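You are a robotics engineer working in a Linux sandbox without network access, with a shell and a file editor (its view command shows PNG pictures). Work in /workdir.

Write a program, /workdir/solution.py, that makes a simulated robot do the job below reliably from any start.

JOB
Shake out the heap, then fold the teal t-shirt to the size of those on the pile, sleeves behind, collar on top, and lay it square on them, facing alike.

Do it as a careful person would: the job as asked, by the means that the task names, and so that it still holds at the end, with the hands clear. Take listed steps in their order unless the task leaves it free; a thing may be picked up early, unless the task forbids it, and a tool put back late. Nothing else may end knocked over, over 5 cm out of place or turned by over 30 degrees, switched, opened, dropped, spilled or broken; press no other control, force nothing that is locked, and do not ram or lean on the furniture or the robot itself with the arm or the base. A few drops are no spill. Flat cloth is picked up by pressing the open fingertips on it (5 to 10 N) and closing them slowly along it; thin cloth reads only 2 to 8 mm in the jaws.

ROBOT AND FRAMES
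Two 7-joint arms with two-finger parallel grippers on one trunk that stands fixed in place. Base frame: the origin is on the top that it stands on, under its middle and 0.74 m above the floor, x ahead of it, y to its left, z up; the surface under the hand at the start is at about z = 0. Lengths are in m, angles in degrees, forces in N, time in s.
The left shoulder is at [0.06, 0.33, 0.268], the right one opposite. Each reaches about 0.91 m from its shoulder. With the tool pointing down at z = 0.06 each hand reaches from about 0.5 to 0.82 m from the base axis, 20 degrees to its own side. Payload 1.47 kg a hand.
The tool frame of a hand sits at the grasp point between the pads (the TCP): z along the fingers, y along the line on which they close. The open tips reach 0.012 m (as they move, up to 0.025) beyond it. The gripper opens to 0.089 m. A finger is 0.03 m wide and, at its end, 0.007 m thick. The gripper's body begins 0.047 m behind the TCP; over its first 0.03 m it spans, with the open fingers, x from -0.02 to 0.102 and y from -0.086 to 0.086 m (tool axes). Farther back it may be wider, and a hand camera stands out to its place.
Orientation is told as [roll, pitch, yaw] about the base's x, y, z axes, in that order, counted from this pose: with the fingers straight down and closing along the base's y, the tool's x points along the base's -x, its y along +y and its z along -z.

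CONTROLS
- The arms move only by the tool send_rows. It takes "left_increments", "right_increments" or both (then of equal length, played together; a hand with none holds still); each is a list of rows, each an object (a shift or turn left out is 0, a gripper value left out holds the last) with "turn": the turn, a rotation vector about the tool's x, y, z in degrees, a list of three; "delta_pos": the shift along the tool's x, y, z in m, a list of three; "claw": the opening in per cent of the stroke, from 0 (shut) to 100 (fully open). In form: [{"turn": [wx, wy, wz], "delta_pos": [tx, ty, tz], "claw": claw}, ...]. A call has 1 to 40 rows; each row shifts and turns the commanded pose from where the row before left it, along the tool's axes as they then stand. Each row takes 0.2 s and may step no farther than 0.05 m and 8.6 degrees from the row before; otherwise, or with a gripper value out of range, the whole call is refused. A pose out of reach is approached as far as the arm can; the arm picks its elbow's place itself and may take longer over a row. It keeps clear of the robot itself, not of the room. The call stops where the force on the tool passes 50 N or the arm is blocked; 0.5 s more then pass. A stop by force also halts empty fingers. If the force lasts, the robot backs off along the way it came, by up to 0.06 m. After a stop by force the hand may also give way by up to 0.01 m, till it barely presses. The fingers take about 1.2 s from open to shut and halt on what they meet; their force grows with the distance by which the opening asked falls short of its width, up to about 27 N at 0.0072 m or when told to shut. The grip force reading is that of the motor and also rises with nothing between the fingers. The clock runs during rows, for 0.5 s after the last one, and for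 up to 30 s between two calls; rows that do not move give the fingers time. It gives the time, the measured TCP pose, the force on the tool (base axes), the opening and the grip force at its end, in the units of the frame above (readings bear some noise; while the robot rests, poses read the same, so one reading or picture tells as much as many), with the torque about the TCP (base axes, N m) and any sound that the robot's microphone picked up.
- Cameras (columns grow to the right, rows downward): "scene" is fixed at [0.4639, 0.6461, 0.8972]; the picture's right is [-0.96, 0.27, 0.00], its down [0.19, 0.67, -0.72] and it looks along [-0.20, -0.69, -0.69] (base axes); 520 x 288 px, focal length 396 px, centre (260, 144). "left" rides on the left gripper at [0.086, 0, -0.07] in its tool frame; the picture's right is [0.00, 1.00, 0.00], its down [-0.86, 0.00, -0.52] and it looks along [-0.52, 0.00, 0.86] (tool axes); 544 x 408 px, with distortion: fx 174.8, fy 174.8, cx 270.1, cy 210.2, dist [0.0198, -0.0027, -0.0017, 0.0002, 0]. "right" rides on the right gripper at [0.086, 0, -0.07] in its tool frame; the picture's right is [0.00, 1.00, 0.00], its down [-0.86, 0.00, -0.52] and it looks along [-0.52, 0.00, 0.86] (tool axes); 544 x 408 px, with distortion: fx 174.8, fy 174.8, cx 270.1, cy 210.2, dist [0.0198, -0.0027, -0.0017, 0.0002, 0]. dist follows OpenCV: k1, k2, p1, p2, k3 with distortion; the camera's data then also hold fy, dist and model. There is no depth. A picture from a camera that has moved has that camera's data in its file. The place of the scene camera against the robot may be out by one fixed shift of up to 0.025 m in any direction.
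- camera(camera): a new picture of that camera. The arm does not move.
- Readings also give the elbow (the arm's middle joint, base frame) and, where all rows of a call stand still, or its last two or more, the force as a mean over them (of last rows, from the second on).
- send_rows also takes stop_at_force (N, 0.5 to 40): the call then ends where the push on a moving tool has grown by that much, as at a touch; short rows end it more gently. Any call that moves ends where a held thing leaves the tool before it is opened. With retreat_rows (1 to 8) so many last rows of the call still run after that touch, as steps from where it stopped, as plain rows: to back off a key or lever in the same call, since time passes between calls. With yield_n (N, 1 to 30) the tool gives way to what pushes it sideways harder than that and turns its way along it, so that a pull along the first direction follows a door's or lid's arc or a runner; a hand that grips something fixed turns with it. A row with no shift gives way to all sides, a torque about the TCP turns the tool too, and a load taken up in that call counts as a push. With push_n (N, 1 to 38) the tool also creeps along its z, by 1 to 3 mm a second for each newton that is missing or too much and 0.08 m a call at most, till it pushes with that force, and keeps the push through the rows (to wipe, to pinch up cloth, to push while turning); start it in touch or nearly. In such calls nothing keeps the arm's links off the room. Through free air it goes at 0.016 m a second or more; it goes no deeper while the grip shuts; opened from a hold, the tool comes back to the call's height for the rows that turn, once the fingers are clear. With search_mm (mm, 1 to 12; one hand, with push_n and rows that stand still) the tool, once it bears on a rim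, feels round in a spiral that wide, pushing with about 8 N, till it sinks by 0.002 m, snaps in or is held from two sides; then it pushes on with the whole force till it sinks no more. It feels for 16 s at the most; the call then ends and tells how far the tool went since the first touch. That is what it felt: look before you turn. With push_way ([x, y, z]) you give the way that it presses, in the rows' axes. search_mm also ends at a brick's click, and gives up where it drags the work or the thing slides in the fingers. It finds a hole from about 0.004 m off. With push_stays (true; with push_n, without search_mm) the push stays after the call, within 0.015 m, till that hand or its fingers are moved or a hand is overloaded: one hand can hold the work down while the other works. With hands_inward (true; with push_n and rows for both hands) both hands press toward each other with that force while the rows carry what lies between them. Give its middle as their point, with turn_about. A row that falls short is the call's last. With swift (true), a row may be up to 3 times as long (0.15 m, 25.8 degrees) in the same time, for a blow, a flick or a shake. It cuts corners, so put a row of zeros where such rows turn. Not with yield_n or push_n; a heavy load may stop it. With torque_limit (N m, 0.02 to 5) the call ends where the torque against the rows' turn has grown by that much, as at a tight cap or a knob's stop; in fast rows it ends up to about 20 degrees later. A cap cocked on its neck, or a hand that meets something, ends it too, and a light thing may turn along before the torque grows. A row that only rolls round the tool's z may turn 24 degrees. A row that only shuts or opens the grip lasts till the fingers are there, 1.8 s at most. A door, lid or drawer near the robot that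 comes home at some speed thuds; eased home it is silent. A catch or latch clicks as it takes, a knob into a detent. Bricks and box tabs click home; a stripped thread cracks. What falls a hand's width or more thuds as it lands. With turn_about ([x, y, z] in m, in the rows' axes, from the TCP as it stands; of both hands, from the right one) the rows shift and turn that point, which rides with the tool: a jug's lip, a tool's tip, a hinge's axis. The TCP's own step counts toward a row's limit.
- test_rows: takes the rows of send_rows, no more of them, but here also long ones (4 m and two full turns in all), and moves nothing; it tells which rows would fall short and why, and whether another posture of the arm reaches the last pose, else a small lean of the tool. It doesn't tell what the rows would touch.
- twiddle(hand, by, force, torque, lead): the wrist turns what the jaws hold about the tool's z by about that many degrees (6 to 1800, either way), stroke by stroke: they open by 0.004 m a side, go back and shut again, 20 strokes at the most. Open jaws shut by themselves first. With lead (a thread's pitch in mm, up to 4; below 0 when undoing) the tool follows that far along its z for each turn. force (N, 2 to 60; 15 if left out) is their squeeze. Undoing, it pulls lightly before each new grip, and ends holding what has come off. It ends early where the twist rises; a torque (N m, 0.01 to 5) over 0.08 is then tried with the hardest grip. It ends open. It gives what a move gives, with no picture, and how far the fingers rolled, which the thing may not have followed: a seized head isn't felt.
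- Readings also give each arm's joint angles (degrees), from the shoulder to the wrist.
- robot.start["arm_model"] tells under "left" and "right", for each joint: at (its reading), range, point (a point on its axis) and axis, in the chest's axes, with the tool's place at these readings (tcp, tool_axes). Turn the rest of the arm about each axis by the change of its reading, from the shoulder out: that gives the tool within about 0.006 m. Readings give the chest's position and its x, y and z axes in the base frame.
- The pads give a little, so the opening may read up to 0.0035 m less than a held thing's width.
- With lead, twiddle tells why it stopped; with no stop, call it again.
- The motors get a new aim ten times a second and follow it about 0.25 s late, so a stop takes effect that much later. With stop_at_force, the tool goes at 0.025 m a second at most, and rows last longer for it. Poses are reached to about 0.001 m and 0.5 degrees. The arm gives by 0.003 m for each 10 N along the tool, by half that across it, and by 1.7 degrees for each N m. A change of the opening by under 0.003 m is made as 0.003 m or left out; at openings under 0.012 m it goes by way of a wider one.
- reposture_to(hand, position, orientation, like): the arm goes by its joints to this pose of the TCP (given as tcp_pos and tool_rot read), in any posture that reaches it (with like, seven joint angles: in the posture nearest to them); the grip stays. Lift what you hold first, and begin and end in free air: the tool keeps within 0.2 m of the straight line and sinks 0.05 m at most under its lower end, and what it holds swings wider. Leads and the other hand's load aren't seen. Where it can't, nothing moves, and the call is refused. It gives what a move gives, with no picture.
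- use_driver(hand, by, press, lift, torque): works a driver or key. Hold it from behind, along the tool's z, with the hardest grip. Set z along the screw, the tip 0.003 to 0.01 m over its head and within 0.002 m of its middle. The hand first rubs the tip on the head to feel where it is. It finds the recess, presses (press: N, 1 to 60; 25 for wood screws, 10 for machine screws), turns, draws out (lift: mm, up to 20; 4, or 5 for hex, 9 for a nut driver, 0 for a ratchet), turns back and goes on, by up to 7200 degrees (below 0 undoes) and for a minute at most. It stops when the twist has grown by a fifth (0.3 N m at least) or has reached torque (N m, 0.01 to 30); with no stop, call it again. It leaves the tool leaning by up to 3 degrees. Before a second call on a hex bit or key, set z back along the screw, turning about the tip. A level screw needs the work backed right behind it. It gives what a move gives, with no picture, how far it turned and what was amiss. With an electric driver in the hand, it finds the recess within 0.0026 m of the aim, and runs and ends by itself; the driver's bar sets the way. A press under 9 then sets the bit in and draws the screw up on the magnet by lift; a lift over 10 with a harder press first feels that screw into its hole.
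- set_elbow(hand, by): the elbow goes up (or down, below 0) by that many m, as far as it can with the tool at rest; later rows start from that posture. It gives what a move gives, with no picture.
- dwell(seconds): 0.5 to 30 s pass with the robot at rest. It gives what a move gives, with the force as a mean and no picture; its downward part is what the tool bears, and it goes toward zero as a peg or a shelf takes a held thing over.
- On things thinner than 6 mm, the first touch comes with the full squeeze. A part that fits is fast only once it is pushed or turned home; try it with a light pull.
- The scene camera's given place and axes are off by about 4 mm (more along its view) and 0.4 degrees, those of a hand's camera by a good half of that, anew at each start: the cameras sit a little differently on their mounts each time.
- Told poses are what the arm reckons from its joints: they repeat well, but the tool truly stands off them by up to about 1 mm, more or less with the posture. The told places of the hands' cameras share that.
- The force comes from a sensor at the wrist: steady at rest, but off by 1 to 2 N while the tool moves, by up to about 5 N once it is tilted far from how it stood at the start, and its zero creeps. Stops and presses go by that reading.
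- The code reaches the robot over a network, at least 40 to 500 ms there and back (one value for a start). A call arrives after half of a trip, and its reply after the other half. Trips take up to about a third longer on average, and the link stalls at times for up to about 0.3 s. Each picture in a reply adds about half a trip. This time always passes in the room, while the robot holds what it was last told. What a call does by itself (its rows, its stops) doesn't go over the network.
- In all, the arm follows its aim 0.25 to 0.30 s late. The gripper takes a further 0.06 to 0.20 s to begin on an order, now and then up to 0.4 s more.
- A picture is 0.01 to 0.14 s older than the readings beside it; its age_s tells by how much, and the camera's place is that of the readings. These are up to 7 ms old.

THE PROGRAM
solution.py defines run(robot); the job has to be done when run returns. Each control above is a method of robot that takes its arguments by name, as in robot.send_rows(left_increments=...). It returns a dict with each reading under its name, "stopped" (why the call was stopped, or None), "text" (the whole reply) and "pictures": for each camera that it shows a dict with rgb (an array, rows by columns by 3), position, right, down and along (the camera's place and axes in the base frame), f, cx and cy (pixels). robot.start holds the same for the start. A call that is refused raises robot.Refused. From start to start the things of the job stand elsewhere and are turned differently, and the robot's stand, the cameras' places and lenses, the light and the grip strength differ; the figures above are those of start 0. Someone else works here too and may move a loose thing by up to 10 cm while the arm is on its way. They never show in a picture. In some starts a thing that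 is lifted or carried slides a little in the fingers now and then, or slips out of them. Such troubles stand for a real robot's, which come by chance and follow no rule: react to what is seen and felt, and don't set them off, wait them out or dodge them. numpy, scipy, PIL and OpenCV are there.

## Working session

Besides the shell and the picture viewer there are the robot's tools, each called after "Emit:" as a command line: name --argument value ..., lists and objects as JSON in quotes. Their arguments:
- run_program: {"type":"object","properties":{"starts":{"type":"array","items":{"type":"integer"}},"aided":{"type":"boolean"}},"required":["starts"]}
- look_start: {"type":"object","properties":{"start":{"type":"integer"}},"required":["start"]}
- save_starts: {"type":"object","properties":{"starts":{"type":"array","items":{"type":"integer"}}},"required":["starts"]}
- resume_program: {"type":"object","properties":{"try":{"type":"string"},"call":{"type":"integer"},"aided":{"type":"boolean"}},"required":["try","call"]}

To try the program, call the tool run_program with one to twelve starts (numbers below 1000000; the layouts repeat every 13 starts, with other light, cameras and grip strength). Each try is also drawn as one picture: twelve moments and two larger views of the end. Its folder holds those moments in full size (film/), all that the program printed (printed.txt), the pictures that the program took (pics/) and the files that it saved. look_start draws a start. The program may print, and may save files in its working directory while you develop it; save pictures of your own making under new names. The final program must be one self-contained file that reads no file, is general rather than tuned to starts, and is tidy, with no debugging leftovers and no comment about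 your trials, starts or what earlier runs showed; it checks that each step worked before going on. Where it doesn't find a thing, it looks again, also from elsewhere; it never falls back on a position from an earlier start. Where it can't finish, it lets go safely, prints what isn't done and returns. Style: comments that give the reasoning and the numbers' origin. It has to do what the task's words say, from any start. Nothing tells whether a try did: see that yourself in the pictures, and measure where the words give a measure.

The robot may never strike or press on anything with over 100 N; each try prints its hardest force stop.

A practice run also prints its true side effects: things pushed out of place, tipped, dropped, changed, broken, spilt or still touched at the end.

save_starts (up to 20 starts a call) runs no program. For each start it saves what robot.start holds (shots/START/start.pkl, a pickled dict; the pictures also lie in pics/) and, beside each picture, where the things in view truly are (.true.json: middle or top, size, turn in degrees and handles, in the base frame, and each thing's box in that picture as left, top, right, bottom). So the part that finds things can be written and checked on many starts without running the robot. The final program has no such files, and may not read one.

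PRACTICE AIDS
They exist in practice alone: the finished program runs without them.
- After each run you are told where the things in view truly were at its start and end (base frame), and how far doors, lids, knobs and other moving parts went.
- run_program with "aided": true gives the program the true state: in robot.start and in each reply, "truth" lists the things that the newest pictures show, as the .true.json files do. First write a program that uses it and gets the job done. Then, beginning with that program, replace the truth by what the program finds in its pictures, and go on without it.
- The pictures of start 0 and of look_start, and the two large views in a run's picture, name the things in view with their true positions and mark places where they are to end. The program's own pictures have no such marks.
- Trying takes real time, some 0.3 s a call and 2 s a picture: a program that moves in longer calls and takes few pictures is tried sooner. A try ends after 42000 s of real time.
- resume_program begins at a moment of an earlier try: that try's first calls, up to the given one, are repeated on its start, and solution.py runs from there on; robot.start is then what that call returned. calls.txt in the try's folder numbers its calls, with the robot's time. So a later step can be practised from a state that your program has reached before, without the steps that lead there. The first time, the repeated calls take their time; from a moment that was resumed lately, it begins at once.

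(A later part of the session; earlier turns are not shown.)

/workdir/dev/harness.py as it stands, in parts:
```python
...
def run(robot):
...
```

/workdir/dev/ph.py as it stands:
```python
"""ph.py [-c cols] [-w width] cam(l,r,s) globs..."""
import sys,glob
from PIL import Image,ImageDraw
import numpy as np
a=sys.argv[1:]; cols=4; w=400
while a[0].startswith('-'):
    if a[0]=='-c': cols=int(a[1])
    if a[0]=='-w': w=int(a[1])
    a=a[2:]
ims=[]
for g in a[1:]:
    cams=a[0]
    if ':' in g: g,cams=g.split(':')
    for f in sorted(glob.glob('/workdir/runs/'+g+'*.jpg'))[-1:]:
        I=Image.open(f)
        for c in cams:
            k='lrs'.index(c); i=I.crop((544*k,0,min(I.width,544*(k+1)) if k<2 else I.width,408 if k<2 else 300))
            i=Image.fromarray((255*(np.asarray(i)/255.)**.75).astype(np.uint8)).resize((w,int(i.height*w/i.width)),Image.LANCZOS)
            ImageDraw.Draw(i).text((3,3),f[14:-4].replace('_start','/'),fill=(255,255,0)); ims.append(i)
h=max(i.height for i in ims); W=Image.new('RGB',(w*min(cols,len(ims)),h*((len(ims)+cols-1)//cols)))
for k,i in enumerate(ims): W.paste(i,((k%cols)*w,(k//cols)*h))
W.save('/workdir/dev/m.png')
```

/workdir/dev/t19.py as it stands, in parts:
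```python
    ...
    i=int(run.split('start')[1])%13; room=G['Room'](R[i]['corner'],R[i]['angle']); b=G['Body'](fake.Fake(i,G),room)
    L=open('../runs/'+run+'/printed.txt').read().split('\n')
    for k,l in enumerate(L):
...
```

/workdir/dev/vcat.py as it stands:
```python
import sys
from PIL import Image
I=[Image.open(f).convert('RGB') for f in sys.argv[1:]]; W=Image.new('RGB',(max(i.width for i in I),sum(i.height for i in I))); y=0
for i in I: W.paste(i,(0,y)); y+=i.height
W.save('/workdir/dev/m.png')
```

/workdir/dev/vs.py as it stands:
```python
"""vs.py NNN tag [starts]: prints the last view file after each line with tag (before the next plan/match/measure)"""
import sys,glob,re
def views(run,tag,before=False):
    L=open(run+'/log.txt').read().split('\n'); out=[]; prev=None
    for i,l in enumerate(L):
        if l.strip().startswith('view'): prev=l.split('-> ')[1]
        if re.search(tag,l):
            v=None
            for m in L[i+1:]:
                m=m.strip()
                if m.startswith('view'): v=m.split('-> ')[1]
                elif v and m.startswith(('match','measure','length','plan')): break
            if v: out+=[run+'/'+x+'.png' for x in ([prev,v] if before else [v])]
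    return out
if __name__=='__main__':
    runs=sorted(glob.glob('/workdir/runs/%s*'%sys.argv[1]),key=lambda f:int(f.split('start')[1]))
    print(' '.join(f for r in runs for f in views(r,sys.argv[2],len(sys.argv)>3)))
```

View /workdir/dev/m.png

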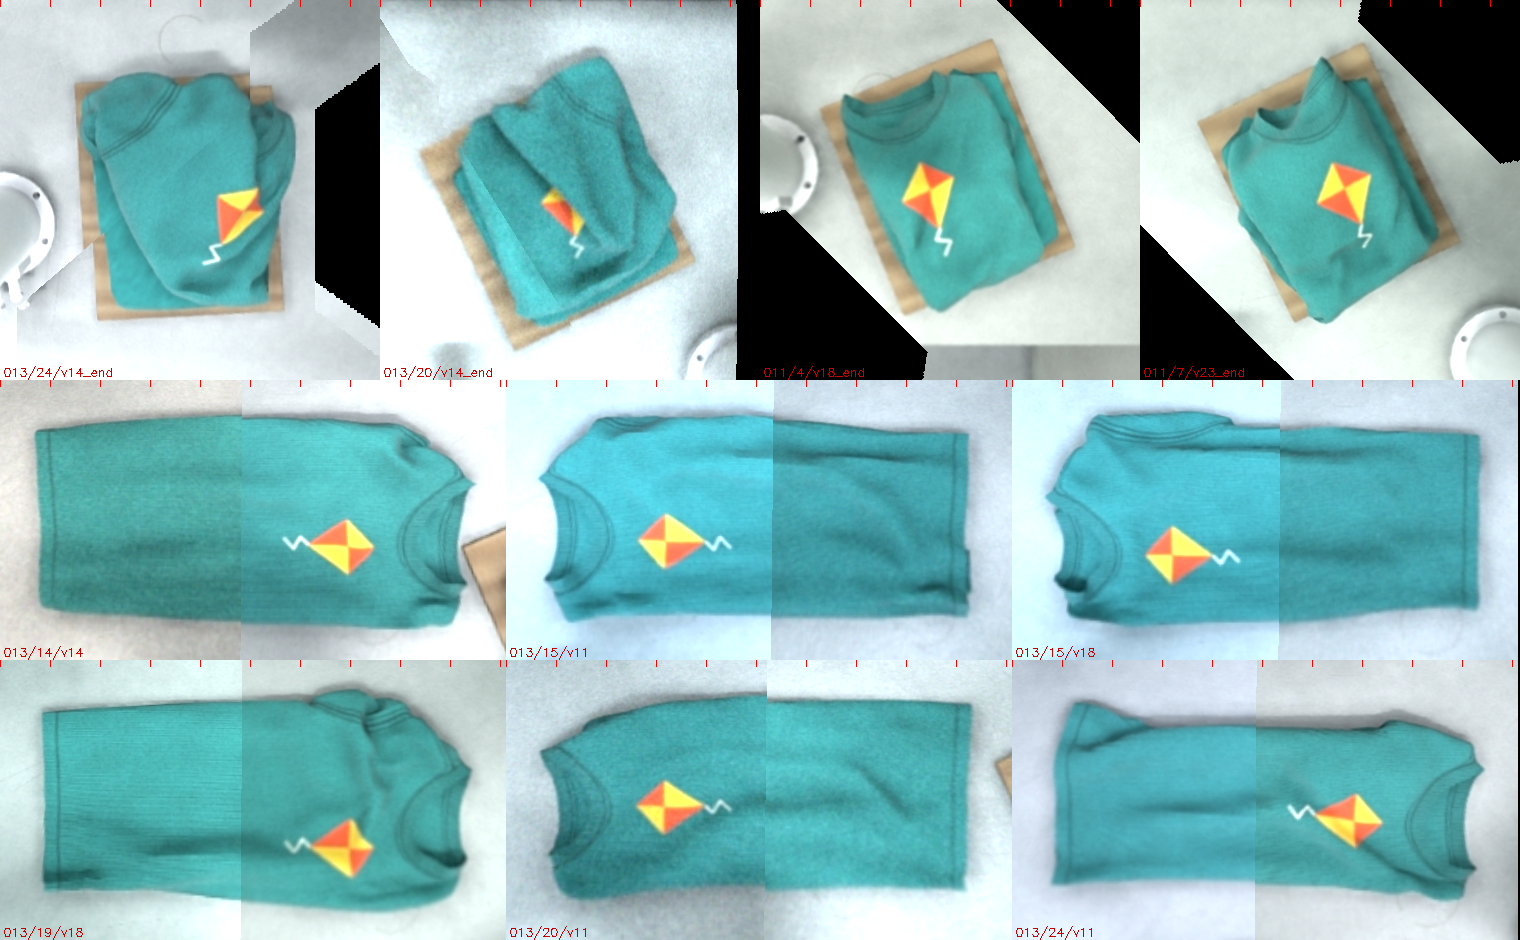

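```bash
cd /workdir/dev && ls ../runs/0{09,10,11}*/*{pile,end,lift}*.{jpg,pkl} 2>/dev/null | sed 's/..\/runs\///' | tr '\n' ' '; for s in 4 7; do grep -n -A40 'measure' ../runs/011_start$s/log.txt | tail -32 | cut -c1-170; done
```

```text
009_start6/v01_bad_pile.pkl 010_start0/v13_over_pile.jpg 010_start0/v14_on_pile.jpg 010_start0/v15_end.pkl 010_start12/v13_over_pile.jpg 010_start12/v14_on_pile.jpg 010_start12/v15_end.pkl 010_start2/v18_over_pile.jpg 010_start2/v19_on_pile.jpg 010_start2/v20_end.pkl 010_start6/v01_bad_pile.pkl 010_start7/v13_over_pile.jpg 010_start7/v14_on_pile.jpg 010_start7/v15_end.pkl 010_start9/v13_over_pile.jpg 010_start9/v14_on_pile.jpg 010_start9/v15_end.pkl 011_start3/v25_over_pile.jpg 011_start3/v26_on_pile.jpg 011_start3/v28_end.pkl 011_start4/v15_over_pile.jpg 011_start4/v16_on_pile.jpg 011_start4/v18_end.pkl 011_start6/v01_bad_pile.pkl 011_start7/v20_over_pile.jpg 011_start7/v21_on_pile.jpg 011_start7/v23_end.pkl 011_start9/v27_over_pile.jpg 011_start9/v28_on_pile.jpg 011_start9/v30_end.pkl 104:    measure width=0.138 length=0.438 fill=0.874
105-[100] t=196.9 real=3221 repost | R (0.366 0.982 0.300) F[0.0, 0.2, -0.2] g39.9
106-[102] t=199.0 real=3226 repost | R (0.296 0.934 0.300) F[-0.1, 0.5, 0.2] g39.9
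107-    pile pile=mid [ 0.014 -0.548] w0.185 l0.226 top0.039 yaw-73.8
108-    plan what=carrying the folded shirt margin=-0.096 cost=439.713 cpu 16
109-    plan what=carrying the folded shirt margin=0.003 cost=29.238 cpu 16
110-[104] t=203.2 real=3238 repost | L (0.229 -0.029 0.187) F[-0.6, 0.5, -0.6] g40.3
111-[105] t=206.3 real=3245 repost | R (0.132 0.656 0.185) F[-0.2, 0.0, -0.1] g39.9
112-[106] t=207.8 real=3248 repost | R (0.130 0.575 0.160) F[-0.1, -0.1, 0.2] g39.9
113-[107] t=209.2 real=3252 repost | R (0.217 0.410 0.114) F[0.1, 0.2, -0.4] g39.9
114-[108] t=210.5 real=3260 | R (0.216 0.410 0.041) F[-0.3, 0.0, 0.1] g39.9
115-[109] t=213.7 real=3372 | R (0.217 0.409 0.031) F[0.5, -1.7, 10.5] g9.2
116-[110] t=214.8 real=3421 | R (0.217 0.409 0.031) F[0.6, -1.5, 9.9] g9.2
117-    packet pinched  | h (0.269 0.222 0.002) (0.241 0.209 0.015) (0.186 0.515 0.011) (0.257 0.506 0.001) n (0.207 0.606 0.010) open 0.36 top 0.032 -> v12_packet_pinche
118-[114] t=218.7 real=3582 | R (0.218 0.394 0.116) F[-0.6, 0.3, -0.5] g7.6
119-    packet half  | h (0.272 0.275 0.002) (0.242 0.261 0.014) (0.195 0.484 0.016) (0.266 0.472 0.001) n (0.213 0.574 0.009) open 0.29 top 0.115 -> v13_packet_half
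120-[118] t=222.2 real=3684 | R (0.216 0.390 0.251) F[-0.3, 0.1, -0.3] g7.3
121-    packet up  | h (0.261 0.384 0.047) (0.224 0.384 0.039) (0.195 0.439 0.132) (0.284 0.388 0.093) n (0.223 0.451 0.046) open 0.1 top 0.251 -> v14_packet_up
122-[122] t=231.6 real=3928 | R (0.277 0.890 0.307) F[-0.1, 0.5, -0.4] g5.6
123-    over pile  | h (0.312 0.945 0.086) (0.324 0.935 0.090) (0.291 0.870 0.165) (0.300 0.972 0.130) n (0.277 0.889 0.076) open 0.1 top 0.299 -> v15_over_pile
124-[126] t=237.5 real=4092 | R (0.459 0.981 0.088) F[4.1, 1.6, 9.6] g5.0
125-    on pile  | h (0.340 0.933 0.060) (0.357 0.935 0.062) (0.407 0.907 0.075) (0.351 0.987 0.050) n (0.321 0.894 0.051) open 0.2 top 0.105 -> v16_on_pile
126-[130] t=241.7 real=4279 | R (0.460 0.981 0.092) F[-2.1, -0.4, 7.1] g21.1
127-[131] t=243.1 real=4331 | R (0.435 0.973 0.163) F[-0.4, 0.2, 0.0] g22.8
128-[132] t=244.6 real=4337 | R (0.435 0.973 0.163) F[0.0, 0.2, -0.2] g39.6
129-    released  | h (0.337 0.933 0.053) (0.349 0.932 0.058) (0.402 0.902 0.077) (0.351 0.987 0.051) n (0.314 0.884 0.051) open 0.22 top 0.094 -> v17_released
130-[136] t=248.8 real=4346 repost | R (0.481 1.002 0.233) F[0.3, 0.3, -0.2] g39.6
131-[137] t=250.7 real=4349 repost | R (0.552 0.909 0.265) F[-0.2, 0.1, -0.1] g39.6
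132-[138] t=252.7 real=4352 repost | R (0.469 0.878 0.281) F[0.0, 0.2, -0.1] g39.6
133-    end  | h (0.337 0.933 0.053) (0.349 0.932 0.058) (0.402 0.902 0.077) (0.351 0.987 0.051) n (0.314 0.884 0.051) open 0.22 top 0.094 -> v18_end
119:    measure width=0.152 length=0.441 fill=0.898
120-[123] t=234.5 real=3690 repost | R (0.247 0.658 0.209) F[-0.4, 0.3, 0.3] g39.6
121-[124] t=236.2 real=3693 repost | L (0.232 0.330 0.187) F[0.1, 0.0, 0.0] g40.0
122-[125] t=240.3 real=3703 repost | R (0.181 0.937 0.281) F[-0.2, 0.4, -0.3] g39.6
123-[127] t=242.5 real=3709 repost | R (0.163 0.825 0.281) F[-0.4, 0.1, -0.2] g39.6
124-    pile pile=mid [ 0.275 -0.132] w0.187 l0.224 top0.038 yaw-64.9
125-    plan what=carrying the folded shirt margin=0.003 cost=30.999 cpu 18
126-    plan what=carrying the folded shirt margin=0.020 cost=7.611 cpu 18
127-[129] t=245.6 real=3716 repost | L (0.262 0.266 0.187) F[-0.4, -0.2, -0.4] g40.0
128-[130] t=248.2 real=3723 repost | R (0.211 0.462 0.115) F[-0.3, 0.0, 0.1] g39.6
129-[131] t=249.6 real=3732 | R (0.211 0.462 0.039) F[0.0, -0.1, 0.7] g39.6
130-[132] t=253.0 real=3836 | R (0.210 0.460 0.031) F[-0.5, 0.9, 7.3] g7.2
131-    packet pinched  | h (0.216 0.653 0.008) (0.228 0.652 0.002) (0.260 0.362 0.001) (0.163 0.344 0.012) n (0.195 0.257 0.008) open 0.38 top 0.029 -> v17_packet_pinche
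132-[136] t=256.6 real=3947 | R (0.212 0.465 0.120) F[-0.4, 0.2, -0.6] g7.2
133-    packet half  | h (0.225 0.617 0.008) (0.237 0.617 0.002) (0.267 0.392 0.001) (0.163 0.382 0.019) n (0.191 0.293 0.006) open 0.31 top 0.115 -> v18_packet_half
134-[140] t=260.3 real=4029 | R (0.211 0.469 0.263) F[-0.1, 0.6, -0.7] g6.7
135-    packet up  | h (0.254 0.494 0.049) (0.256 0.473 0.043) (0.266 0.461 0.087) (0.173 0.428 0.121) n (0.206 0.408 0.041) open 0.11 top 0.256 -> v19_packet_up
136-[144] t=265.9 real=4146 | R (0.154 0.810 0.309) F[-0.2, 0.4, 0.0] g6.5
137-    over pile  | h (0.188 0.783 0.092) (0.173 0.776 0.087) (0.165 0.761 0.130) (0.106 0.829 0.164) n (0.102 0.792 0.085) open 0.11 top 0.302 -> v20_over_pile
138-[148] t=272.0 real=4293 | R (0.327 0.898 0.093) F[0.9, -0.1, 0.1] g5.6
139-    on pile  | h (0.226 0.800 0.054) (0.214 0.798 0.053) (0.230 0.798 0.074) (0.213 0.894 0.074) n (0.157 0.837 0.056) open 0.22 top 0.095 -> v21_on_pile
140-[152] t=275.3 real=4393 | R (0.327 0.898 0.093) F[-0.4, -0.4, -0.6] g23.6
141-[153] t=276.8 real=4424 | R (0.313 0.891 0.171) F[0.1, -0.1, -1.8] g23.6
142-[154] t=278.6 real=4427 | R (0.313 0.891 0.171) F[0.0, -0.1, -1.8] g39.6
143-    released  | h (0.226 0.800 0.053) (0.213 0.798 0.052) (0.229 0.797 0.073) (0.210 0.893 0.074) n (0.156 0.835 0.056) open 0.23 top 0.095 -> v22_released
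144-[158] t=282.5 real=4435 repost | R (0.184 0.934 0.281) F[-0.4, 0.6, -0.4] g39.6
145-    end  | h (0.226 0.800 0.053) (0.213 0.798 0.052) (0.229 0.797 0.073) (0.210 0.893 0.074) n (0.156 0.835 0.056) open 0.23 top 0.095 -> v23_end
```

```bash
cd /workdir/dev && for s in 20 24; do grep -A28 'measure' ../runs/013_start$s/log.txt | sed 's/## stops so far: 1//' | cut -c1-150; done
```

```text
    FAILED why=stopped in row 9 (left hand): the arm was blocked (arm near the other arm); the commanded pose is now the measured one
[30] t=60.5 real=2102 | L (0.173 0.230 0.089) F[0.3, 0.1, 0.6] g6.4 | R (0.176 0.577 0.099) F[-0.2, 0.5, 0.2] g4.8 
[31] t=61.8 real=2146 | L (0.173 0.230 0.089) F[0.7, 0.0, 0.7] g24.4 | R (0.177 0.579 0.099) F[0.0, 0.2, -0.3] g22.7 
[32] t=63.1 real=2174 | L (0.165 0.204 0.162) F[0.2, -0.3, 0.5] g24.4 | R (0.178 0.569 0.174) F[-0.3, -0.2, -0.4] g22.7 
[33] t=64.5 real=2177 | L (0.165 0.204 0.162) F[0.3, -0.1, 0.6] g39.5 | R (0.178 0.569 0.174) F[0.0, 0.0, -0.1] g40.0 
[34] t=67.0 real=2184 repost | L (0.153 0.311 0.181) F[0.1, 0.0, -0.2] g39.5 
[35] t=69.0 real=2190 repost | R (0.325 0.561 0.300) F[0.6, 0.0, 0.5] g40.0 
[36] t=71.4 real=2197 repost | L (0.235 0.371 0.300) F[0.0, 0.1, 0.1] g39.5 
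    view cloth=A0.048 print0 seen=1.000 | h (0.177 0.649 0.002) (0.300 0.448 0.002) (0.130 0.282 0.025) (0.241 0.491 0.003) n (0.161 0.273 0.002) open
    match cloth=A0.048 print0 match=(0.305 0.408 0.000) -7.4 side-1 s0.38 0.29 0.42 0.51 0.00 0.00
    plan what=lifting the shirt margin=0.030 cost=5.622 cpu 8
[39] t=75.7 real=2209 repost | L (0.155 0.215 0.114) F[0.0, -0.2, 0.1] g39.5 
[40] t=77.1 real=2213 repost | R (0.360 0.621 0.209) F[0.0, -0.2, 0.2] g40.0 
[41] t=78.2 real=2232 | L (0.155 0.215 0.040) F[0.4, -0.2, 0.4] g39.5 
[42] t=81.4 real=2407 | L (0.155 0.217 0.030) F[1.6, 0.2, 8.4] g10.1 
[43] t=84.9 real=2702 | L (0.172 0.649 0.493) F[0.4, -0.7, -0.4] g8.4 
[44] t=87.8 real=2849 | L (0.168 0.645 0.496) F[0.4, -0.4, -0.4] g8.4 
    hung  | h (0.235 0.679 0.114) (0.250 0.645 0.273) (0.159 0.706 0.541) (0.199 0.624 0.143) n (0.147 0.718 0.379) open 0.08 top 0.548
[45] t=92.1 real=3064 | L (0.149 0.177 0.056) F[0.2, -0.4, 0.3] g7.6 
    trailed  | h (0.221 0.583 0.002) (0.245 0.410 0.021) (0.131 0.233 0.023) (0.222 0.490 0.002) n (0.092 0.286 0.006) open 0.31 top 0.056
[46] t=94.7 real=3184 repost | R (0.321 0.655 0.281) F[-0.1, 0.2, -0.3] g40.0 
    view cloth=A0.041 print0 seen=0.928 | h (0.221 0.583 0.002) (0.245 0.410 0.021) (0.131 0.233 0.023) (0.222 0.490 0.002) n (0.092 0.286 0.006) open
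    length length=0.402
    plan what=spreading the shirt margin=0.005 cost=11.667 cpu 10
[48] t=99.0 real=3409 repost | R (0.212 0.552 0.115) F[-0.2, -0.1, 0.3] g40.0 
[49] t=100.2 real=3476 | L (0.149 0.177 0.056) F[0.2, -0.4, 0.2] g7.6 | R (0.213 0.553 0.037) F[-0.1, -0.2, -0.2] g33.9 
[50] t=103.4 real=3655 | R (0.212 0.550 0.027) F[-1.5, -1.2, 9.6] g4.8 
[51] t=106.9 real=3856 | L (0.365 0.271 0.355) F[0.5, -0.7, -0.6] g7.6 | R (0.366 0.652 0.354) F[-0.3, 0.4, -0.4] g4.5 
[52] t=109.4 real=3957 | L (0.365 0.237 0.355) F[0.4, -2.1, -0.3] g7.6 | R (0.368 0.683 0.357) F[-0.3, 2.2, -0.4] g4.5 STOP stopped in row 9 (right ha
--
    measure width=0.180 length=0.426 uneven=0.011 collar=[0.002 0.004]
    plan what=a look at the pile margin=0.030 cost=3.646 cpu 21
[124] t=236.8 real=6269 repost | R (0.148 0.734 0.210) F[-0.5, 0.2, 0.7] g40.3 
[125] t=238.9 real=6274 repost | L (0.232 0.334 0.187) F[-0.1, 0.1, -0.1] g40.0 
[126] t=241.0 real=6279 repost | R (0.292 0.833 0.300) F[-0.3, 0.4, 0.7] g40.3 
[128] t=242.8 real=6284 | R (0.392 0.837 0.300) F[-0.3, 0.4, 0.6] g40.3 
    pile pile=mid [ 0.273 -0.127] w0.186 l0.223 top0.038 yaw-65.4
    plan what=carrying the folded shirt margin=0.015 cost=12.037 cpu 22
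    plan what=carrying the folded shirt margin=0.011 cost=10.699 cpu 22
    leans hand=right leans=[[0, 0], [0, 0], [-15, 0], [-15, 0], [0, 10], [0, 10], [30, 0], [30, 0]]
[130] t=245.7 real=6293 repost | L (0.191 0.227 0.181) F[-0.3, -0.4, -0.7] g40.0 
[131] t=247.5 real=6298 repost | R (0.235 0.879 0.152) F[-0.8, 0.4, 0.1] g40.3 
[132] t=248.7 real=6300 repost | R (0.254 0.807 0.168) F[-0.7, 0.4, 0.5] g40.3 
[133] t=251.0 real=6305 repost | R (0.216 0.474 0.115) F[-0.6, 0.4, 0.5] g40.3 
[134] t=252.2 real=6322 | R (0.215 0.476 0.038) F[-0.7, -0.3, 0.5] g50.1 
[135] t=255.6 real=6466 | R (0.215 0.473 0.027) F[-0.8, 1.3, 8.3] g3.9 
[136] t=258.2 real=6574 | R (0.215 0.489 0.249) F[-0.3, -0.1, 0.3] g3.9 
[137] t=261.8 real=6710 | R (0.162 0.805 0.292) F[-0.6, 0.4, -0.4] g3.9 
[138] t=263.5 real=6782 | R (0.162 0.805 0.269) F[-0.9, 0.3, -0.1] g3.9 
    over pile  | h (0.176 0.824 0.064) (0.222 0.837 0.051) (0.141 0.879 0.051) (0.133 0.847 0.099) n (0.127 0.834 0.045) open 0.13 top 0.267 -> v12_ov
[142] t=268.1 real=7029 | R (0.313 0.889 0.089) F[-0.3, 0.7, 0.4] g3.9 
    on pile  | h (0.193 0.835 0.051) (0.224 0.839 0.051) (0.148 0.885 0.051) (0.183 0.878 0.058) n (0.139 0.833 0.057) open 0.26 top 0.093 -> v13_on_p
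[146] t=270.3 real=7161 | R (0.312 0.889 0.089) F[-1.0, 0.4, 0.6] g21.6 
[147] t=271.8 real=7208 | R (0.301 0.852 0.172) F[-1.0, 0.3, 0.0] g22.1 
[148] t=273.1 real=7212 | R (0.301 0.852 0.172) F[-0.9, 0.3, 0.2] g40.0 
    plan what=a look at the pile margin=0.027 cost=3.995 cpu 23
[149] t=274.9 real=7217 repost | R (0.233 0.770 0.281) F[-0.8, 0.1, 0.2] g40.0 
[151] t=276.7 real=7223 | R (0.287 0.685 0.281) F[-0.7, 0.2, 0.3] g40.0 
    end  | h (0.193 0.835 0.051) (0.223 0.839 0.051) (0.148 0.885 0.051) (0.181 0.878 0.058) n (0.136 0.833 0.055) open 0.27 top 0.097 -> v14_end
    measure width=0.154 length=0.422 uneven=0.015 collar=[-0.016  0.012]
    plan what=a look at the pile margin=0.030 cost=2.154 cpu 35
[120] t=271.2 real=6014 repost | R (0.242 0.883 0.282) F[0.0, 0.5, -0.4] g40.0
[122] t=273.6 real=6020 | R (0.275 0.977 0.281) F[0.7, 0.8, -0.5] g40.0
    pile pile=mid [ 0.056 -0.541] w0.186 l0.224 top0.041 yaw-95.6
    plan what=carrying the folded shirt margin=0.002 cost=23.742 cpu 35
    leans hand=right leans=[[0, -12], [-59, -14], [-59, -14], [15, -22], [0, -12], [0, -12], [0, -12], [15, -22]]
[124] t=277.6 real=6031 repost | L (0.167 -0.100 0.182) F[0.5, -0.2, 0.1] g40.0
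[125] t=279.4 real=6035 repost | R (0.133 0.783 0.175) F[-0.1, 0.6, 0.2] g40.0
[126] t=281.4 real=6040 repost | R (0.146 0.598 0.161) F[0.2, -0.1, 0.0] g40.0
[127] t=283.1 real=6045 repost | R (0.219 0.371 0.114) F[0.3, -0.1, -0.3] g40.0
[128] t=284.6 real=6059 | R (0.218 0.370 0.041) F[0.3, -0.1, -0.1] g40.0
[129] t=288.4 real=6225 | R (0.215 0.368 0.031) F[0.1, 0.3, 9.5] g5.2
[130] t=292.2 real=6392 | R (0.217 0.333 0.246) F[0.1, -0.7, -1.1] g4.3
[131] t=298.2 real=6629 | R (0.219 0.904 0.304) F[0.6, 0.6, -0.8] g4.3
[132] t=300.3 real=6702 | R (0.217 0.902 0.279) F[0.4, 0.6, -1.0] g4.3
    over pile  | h (0.251 0.859 0.056) (0.232 0.919 0.069) (0.174 0.890 0.085) (0.210 0.813 0.010) n (0.226 0.940 0.051) open 0.12 top 0.267 -> v12_ov
[136] t=306.1 real=6951 | R (0.406 0.926 0.094) F[1.8, 0.6, 0.7] g4.3
    on pile  | h (0.253 0.861 0.059) (0.261 0.937 0.064) (0.249 0.909 0.084) (0.212 0.812 0.013) n (0.232 0.953 0.052) open 0.26 top 0.102 -> v13_on_p
[140] t=309.6 real=7139 | R (0.407 0.926 0.094) F[0.3, 1.3, -0.6] g22.3
[141] t=311.2 real=7198 | R (0.398 0.937 0.172) F[0.3, 0.8, -0.9] g22.3
[142] t=312.8 real=7202 | R (0.398 0.937 0.172) F[0.3, 0.8, -0.9] g40.3
    plan what=a look at the pile margin=0.029 cost=2.545 cpu 37
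[143] t=315.1 real=7209 repost | R (0.332 0.999 0.281) F[0.1, 0.8, -0.8] g40.3
[145] t=317.6 real=7216 | R (0.256 0.934 0.281) F[-0.2, 0.5, -0.6] g40.3
    end  | h (0.253 0.861 0.060) (0.260 0.938 0.063) (0.247 0.908 0.082) (0.211 0.812 0.012) n (0.234 0.955 0.052) open 0.27 top 0.102 -> v14_end
    FAILED why=the print of the top shirt on the pile was not seen
[147] t=321.4 real=7226 repost | L (0.235 0.213 0.281) F[-0.1, -0.3, -0.6] g40.0
[148] t=323.4 real=7231 repost | R (0.145 0.602 0.267) F[0.9, 0.8, -0.9] g40.3
```

```bash
cd /workdir/dev && for s in 010_start0 010_start12 010_start2 010_start7 010_start9 011_start9 011_start3; do echo $s $(ls ../runs/$s/*.pkl | tail -3 | xargs -n1 basename) $(grep -B1 'over pile' ../runs/$s/log.txt | head -1 | grep -o 'g[0-9.]*$'); done; F=""; for s in 010_start0 010_start12 010_start2 010_start7 010_start9 011_start9; do F="$F $(ls ../runs/$s/*view.pkl | tail -1)"; done; python3 big.py -c 6 -p .0013 -s '(.351,.351)' -z .02 $F; cp m.png m0.png;  python3 ph.py -c 6 -w 270 r 010_start0/v13 010_start12/v13 010_start2/v18 010_start7/v13 010_start9/v13 011_start9/v27; cp m.png m1.png; python3 big.py -c 6 -p .0013 -s '(.351,.351)' -z .065 010_start0/v15_end 010_start12/v15_end 010_start2/v20_end 010_start7/v15_end 010_start9/v15_end 011_start9/v30_end; cp m.png m2.png; python3 vcat.py m0.png m1.png m2.png
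```

```text
010_start0 v08_view.pkl v10_view.pkl v15_end.pkl g4.3
010_start12 v08_view.pkl v10_view.pkl v15_end.pkl g6.7
010_start2 v13_view.pkl v15_view.pkl v20_end.pkl g8.6
010_start7 v08_view.pkl v10_view.pkl v15_end.pkl g4.3
010_start9 v08_view.pkl v10_view.pkl v15_end.pkl g6.0
011_start9 v20_view.pkl v23_view.pkl v30_end.pkl g3.6
011_start3 v18_view.pkl v21_view.pkl v28_end.pkl g3.6
```

View /workdir/dev/m.png

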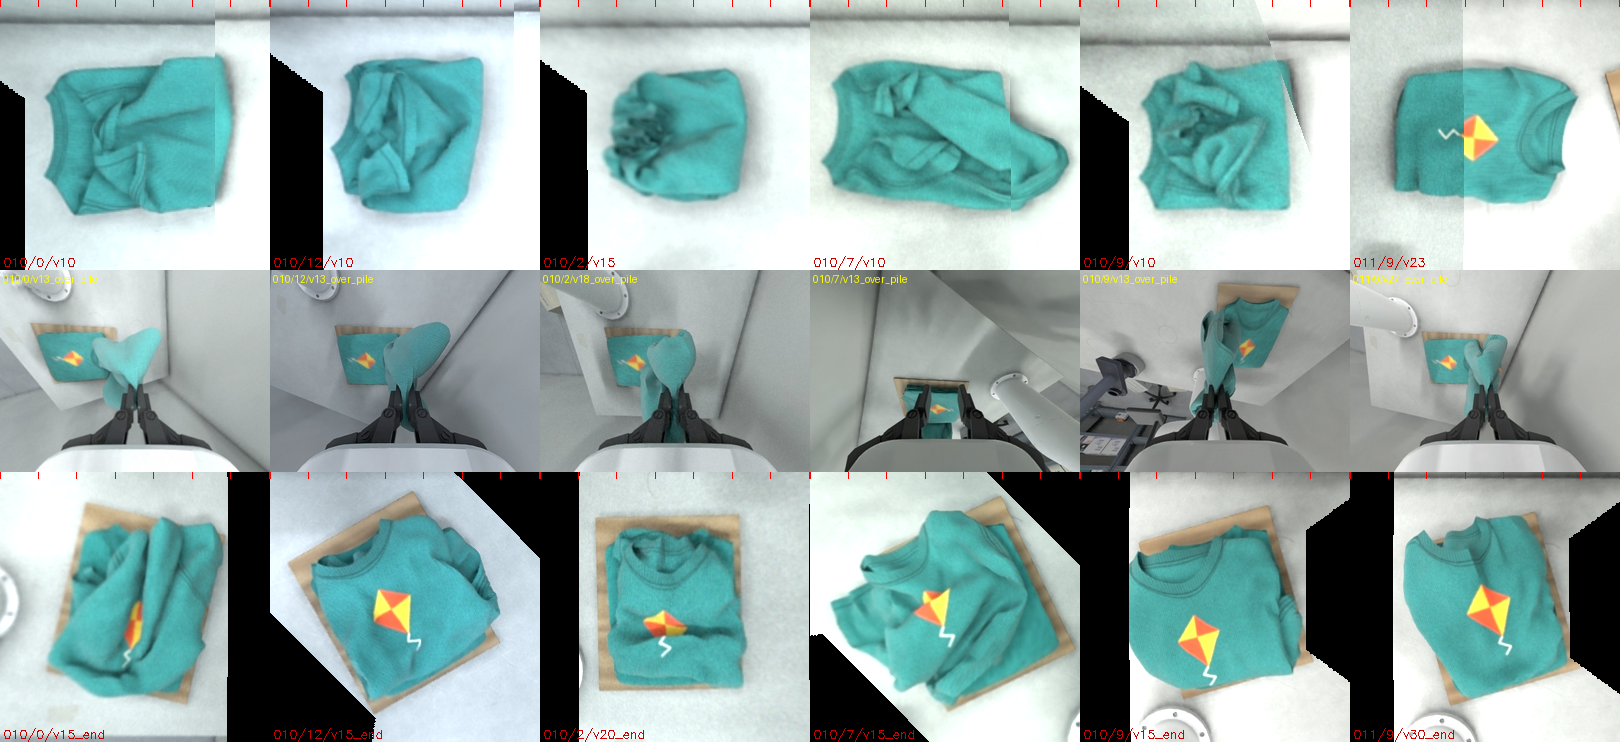

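```bash
cd /workdir/dev && cat > seq.py <<'E'
"""seq.py NNN starts... : views after each spread, one row per start"""
import sys,subprocess,numpy as np
from PIL import Image
from vs import views
rows=[]
for s in sys.argv[2:]:
    f=views('/workdir/runs/%s_start%s'%(sys.argv[1],s),'spread lay')[:6]
    subprocess.run(['python3','big.py','-c','6','-p','.002','-s','(.44,.54)']+f); rows.append(np.asarray(Image.open('m.png')))
Image.fromarray(np.vstack(rows)).save('m.png')
E
python3 seq.py 013 13 14 15 16 17 18
```

```text
(no output)
```

View /workdir/dev/m.png

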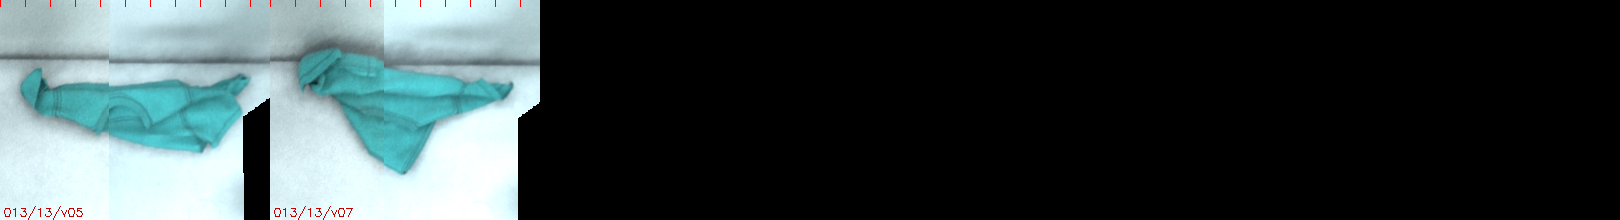

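```bash
cd /workdir/dev && python3 seq.py 013 19 20 21 23 24 25
```

```text
(no output)
```

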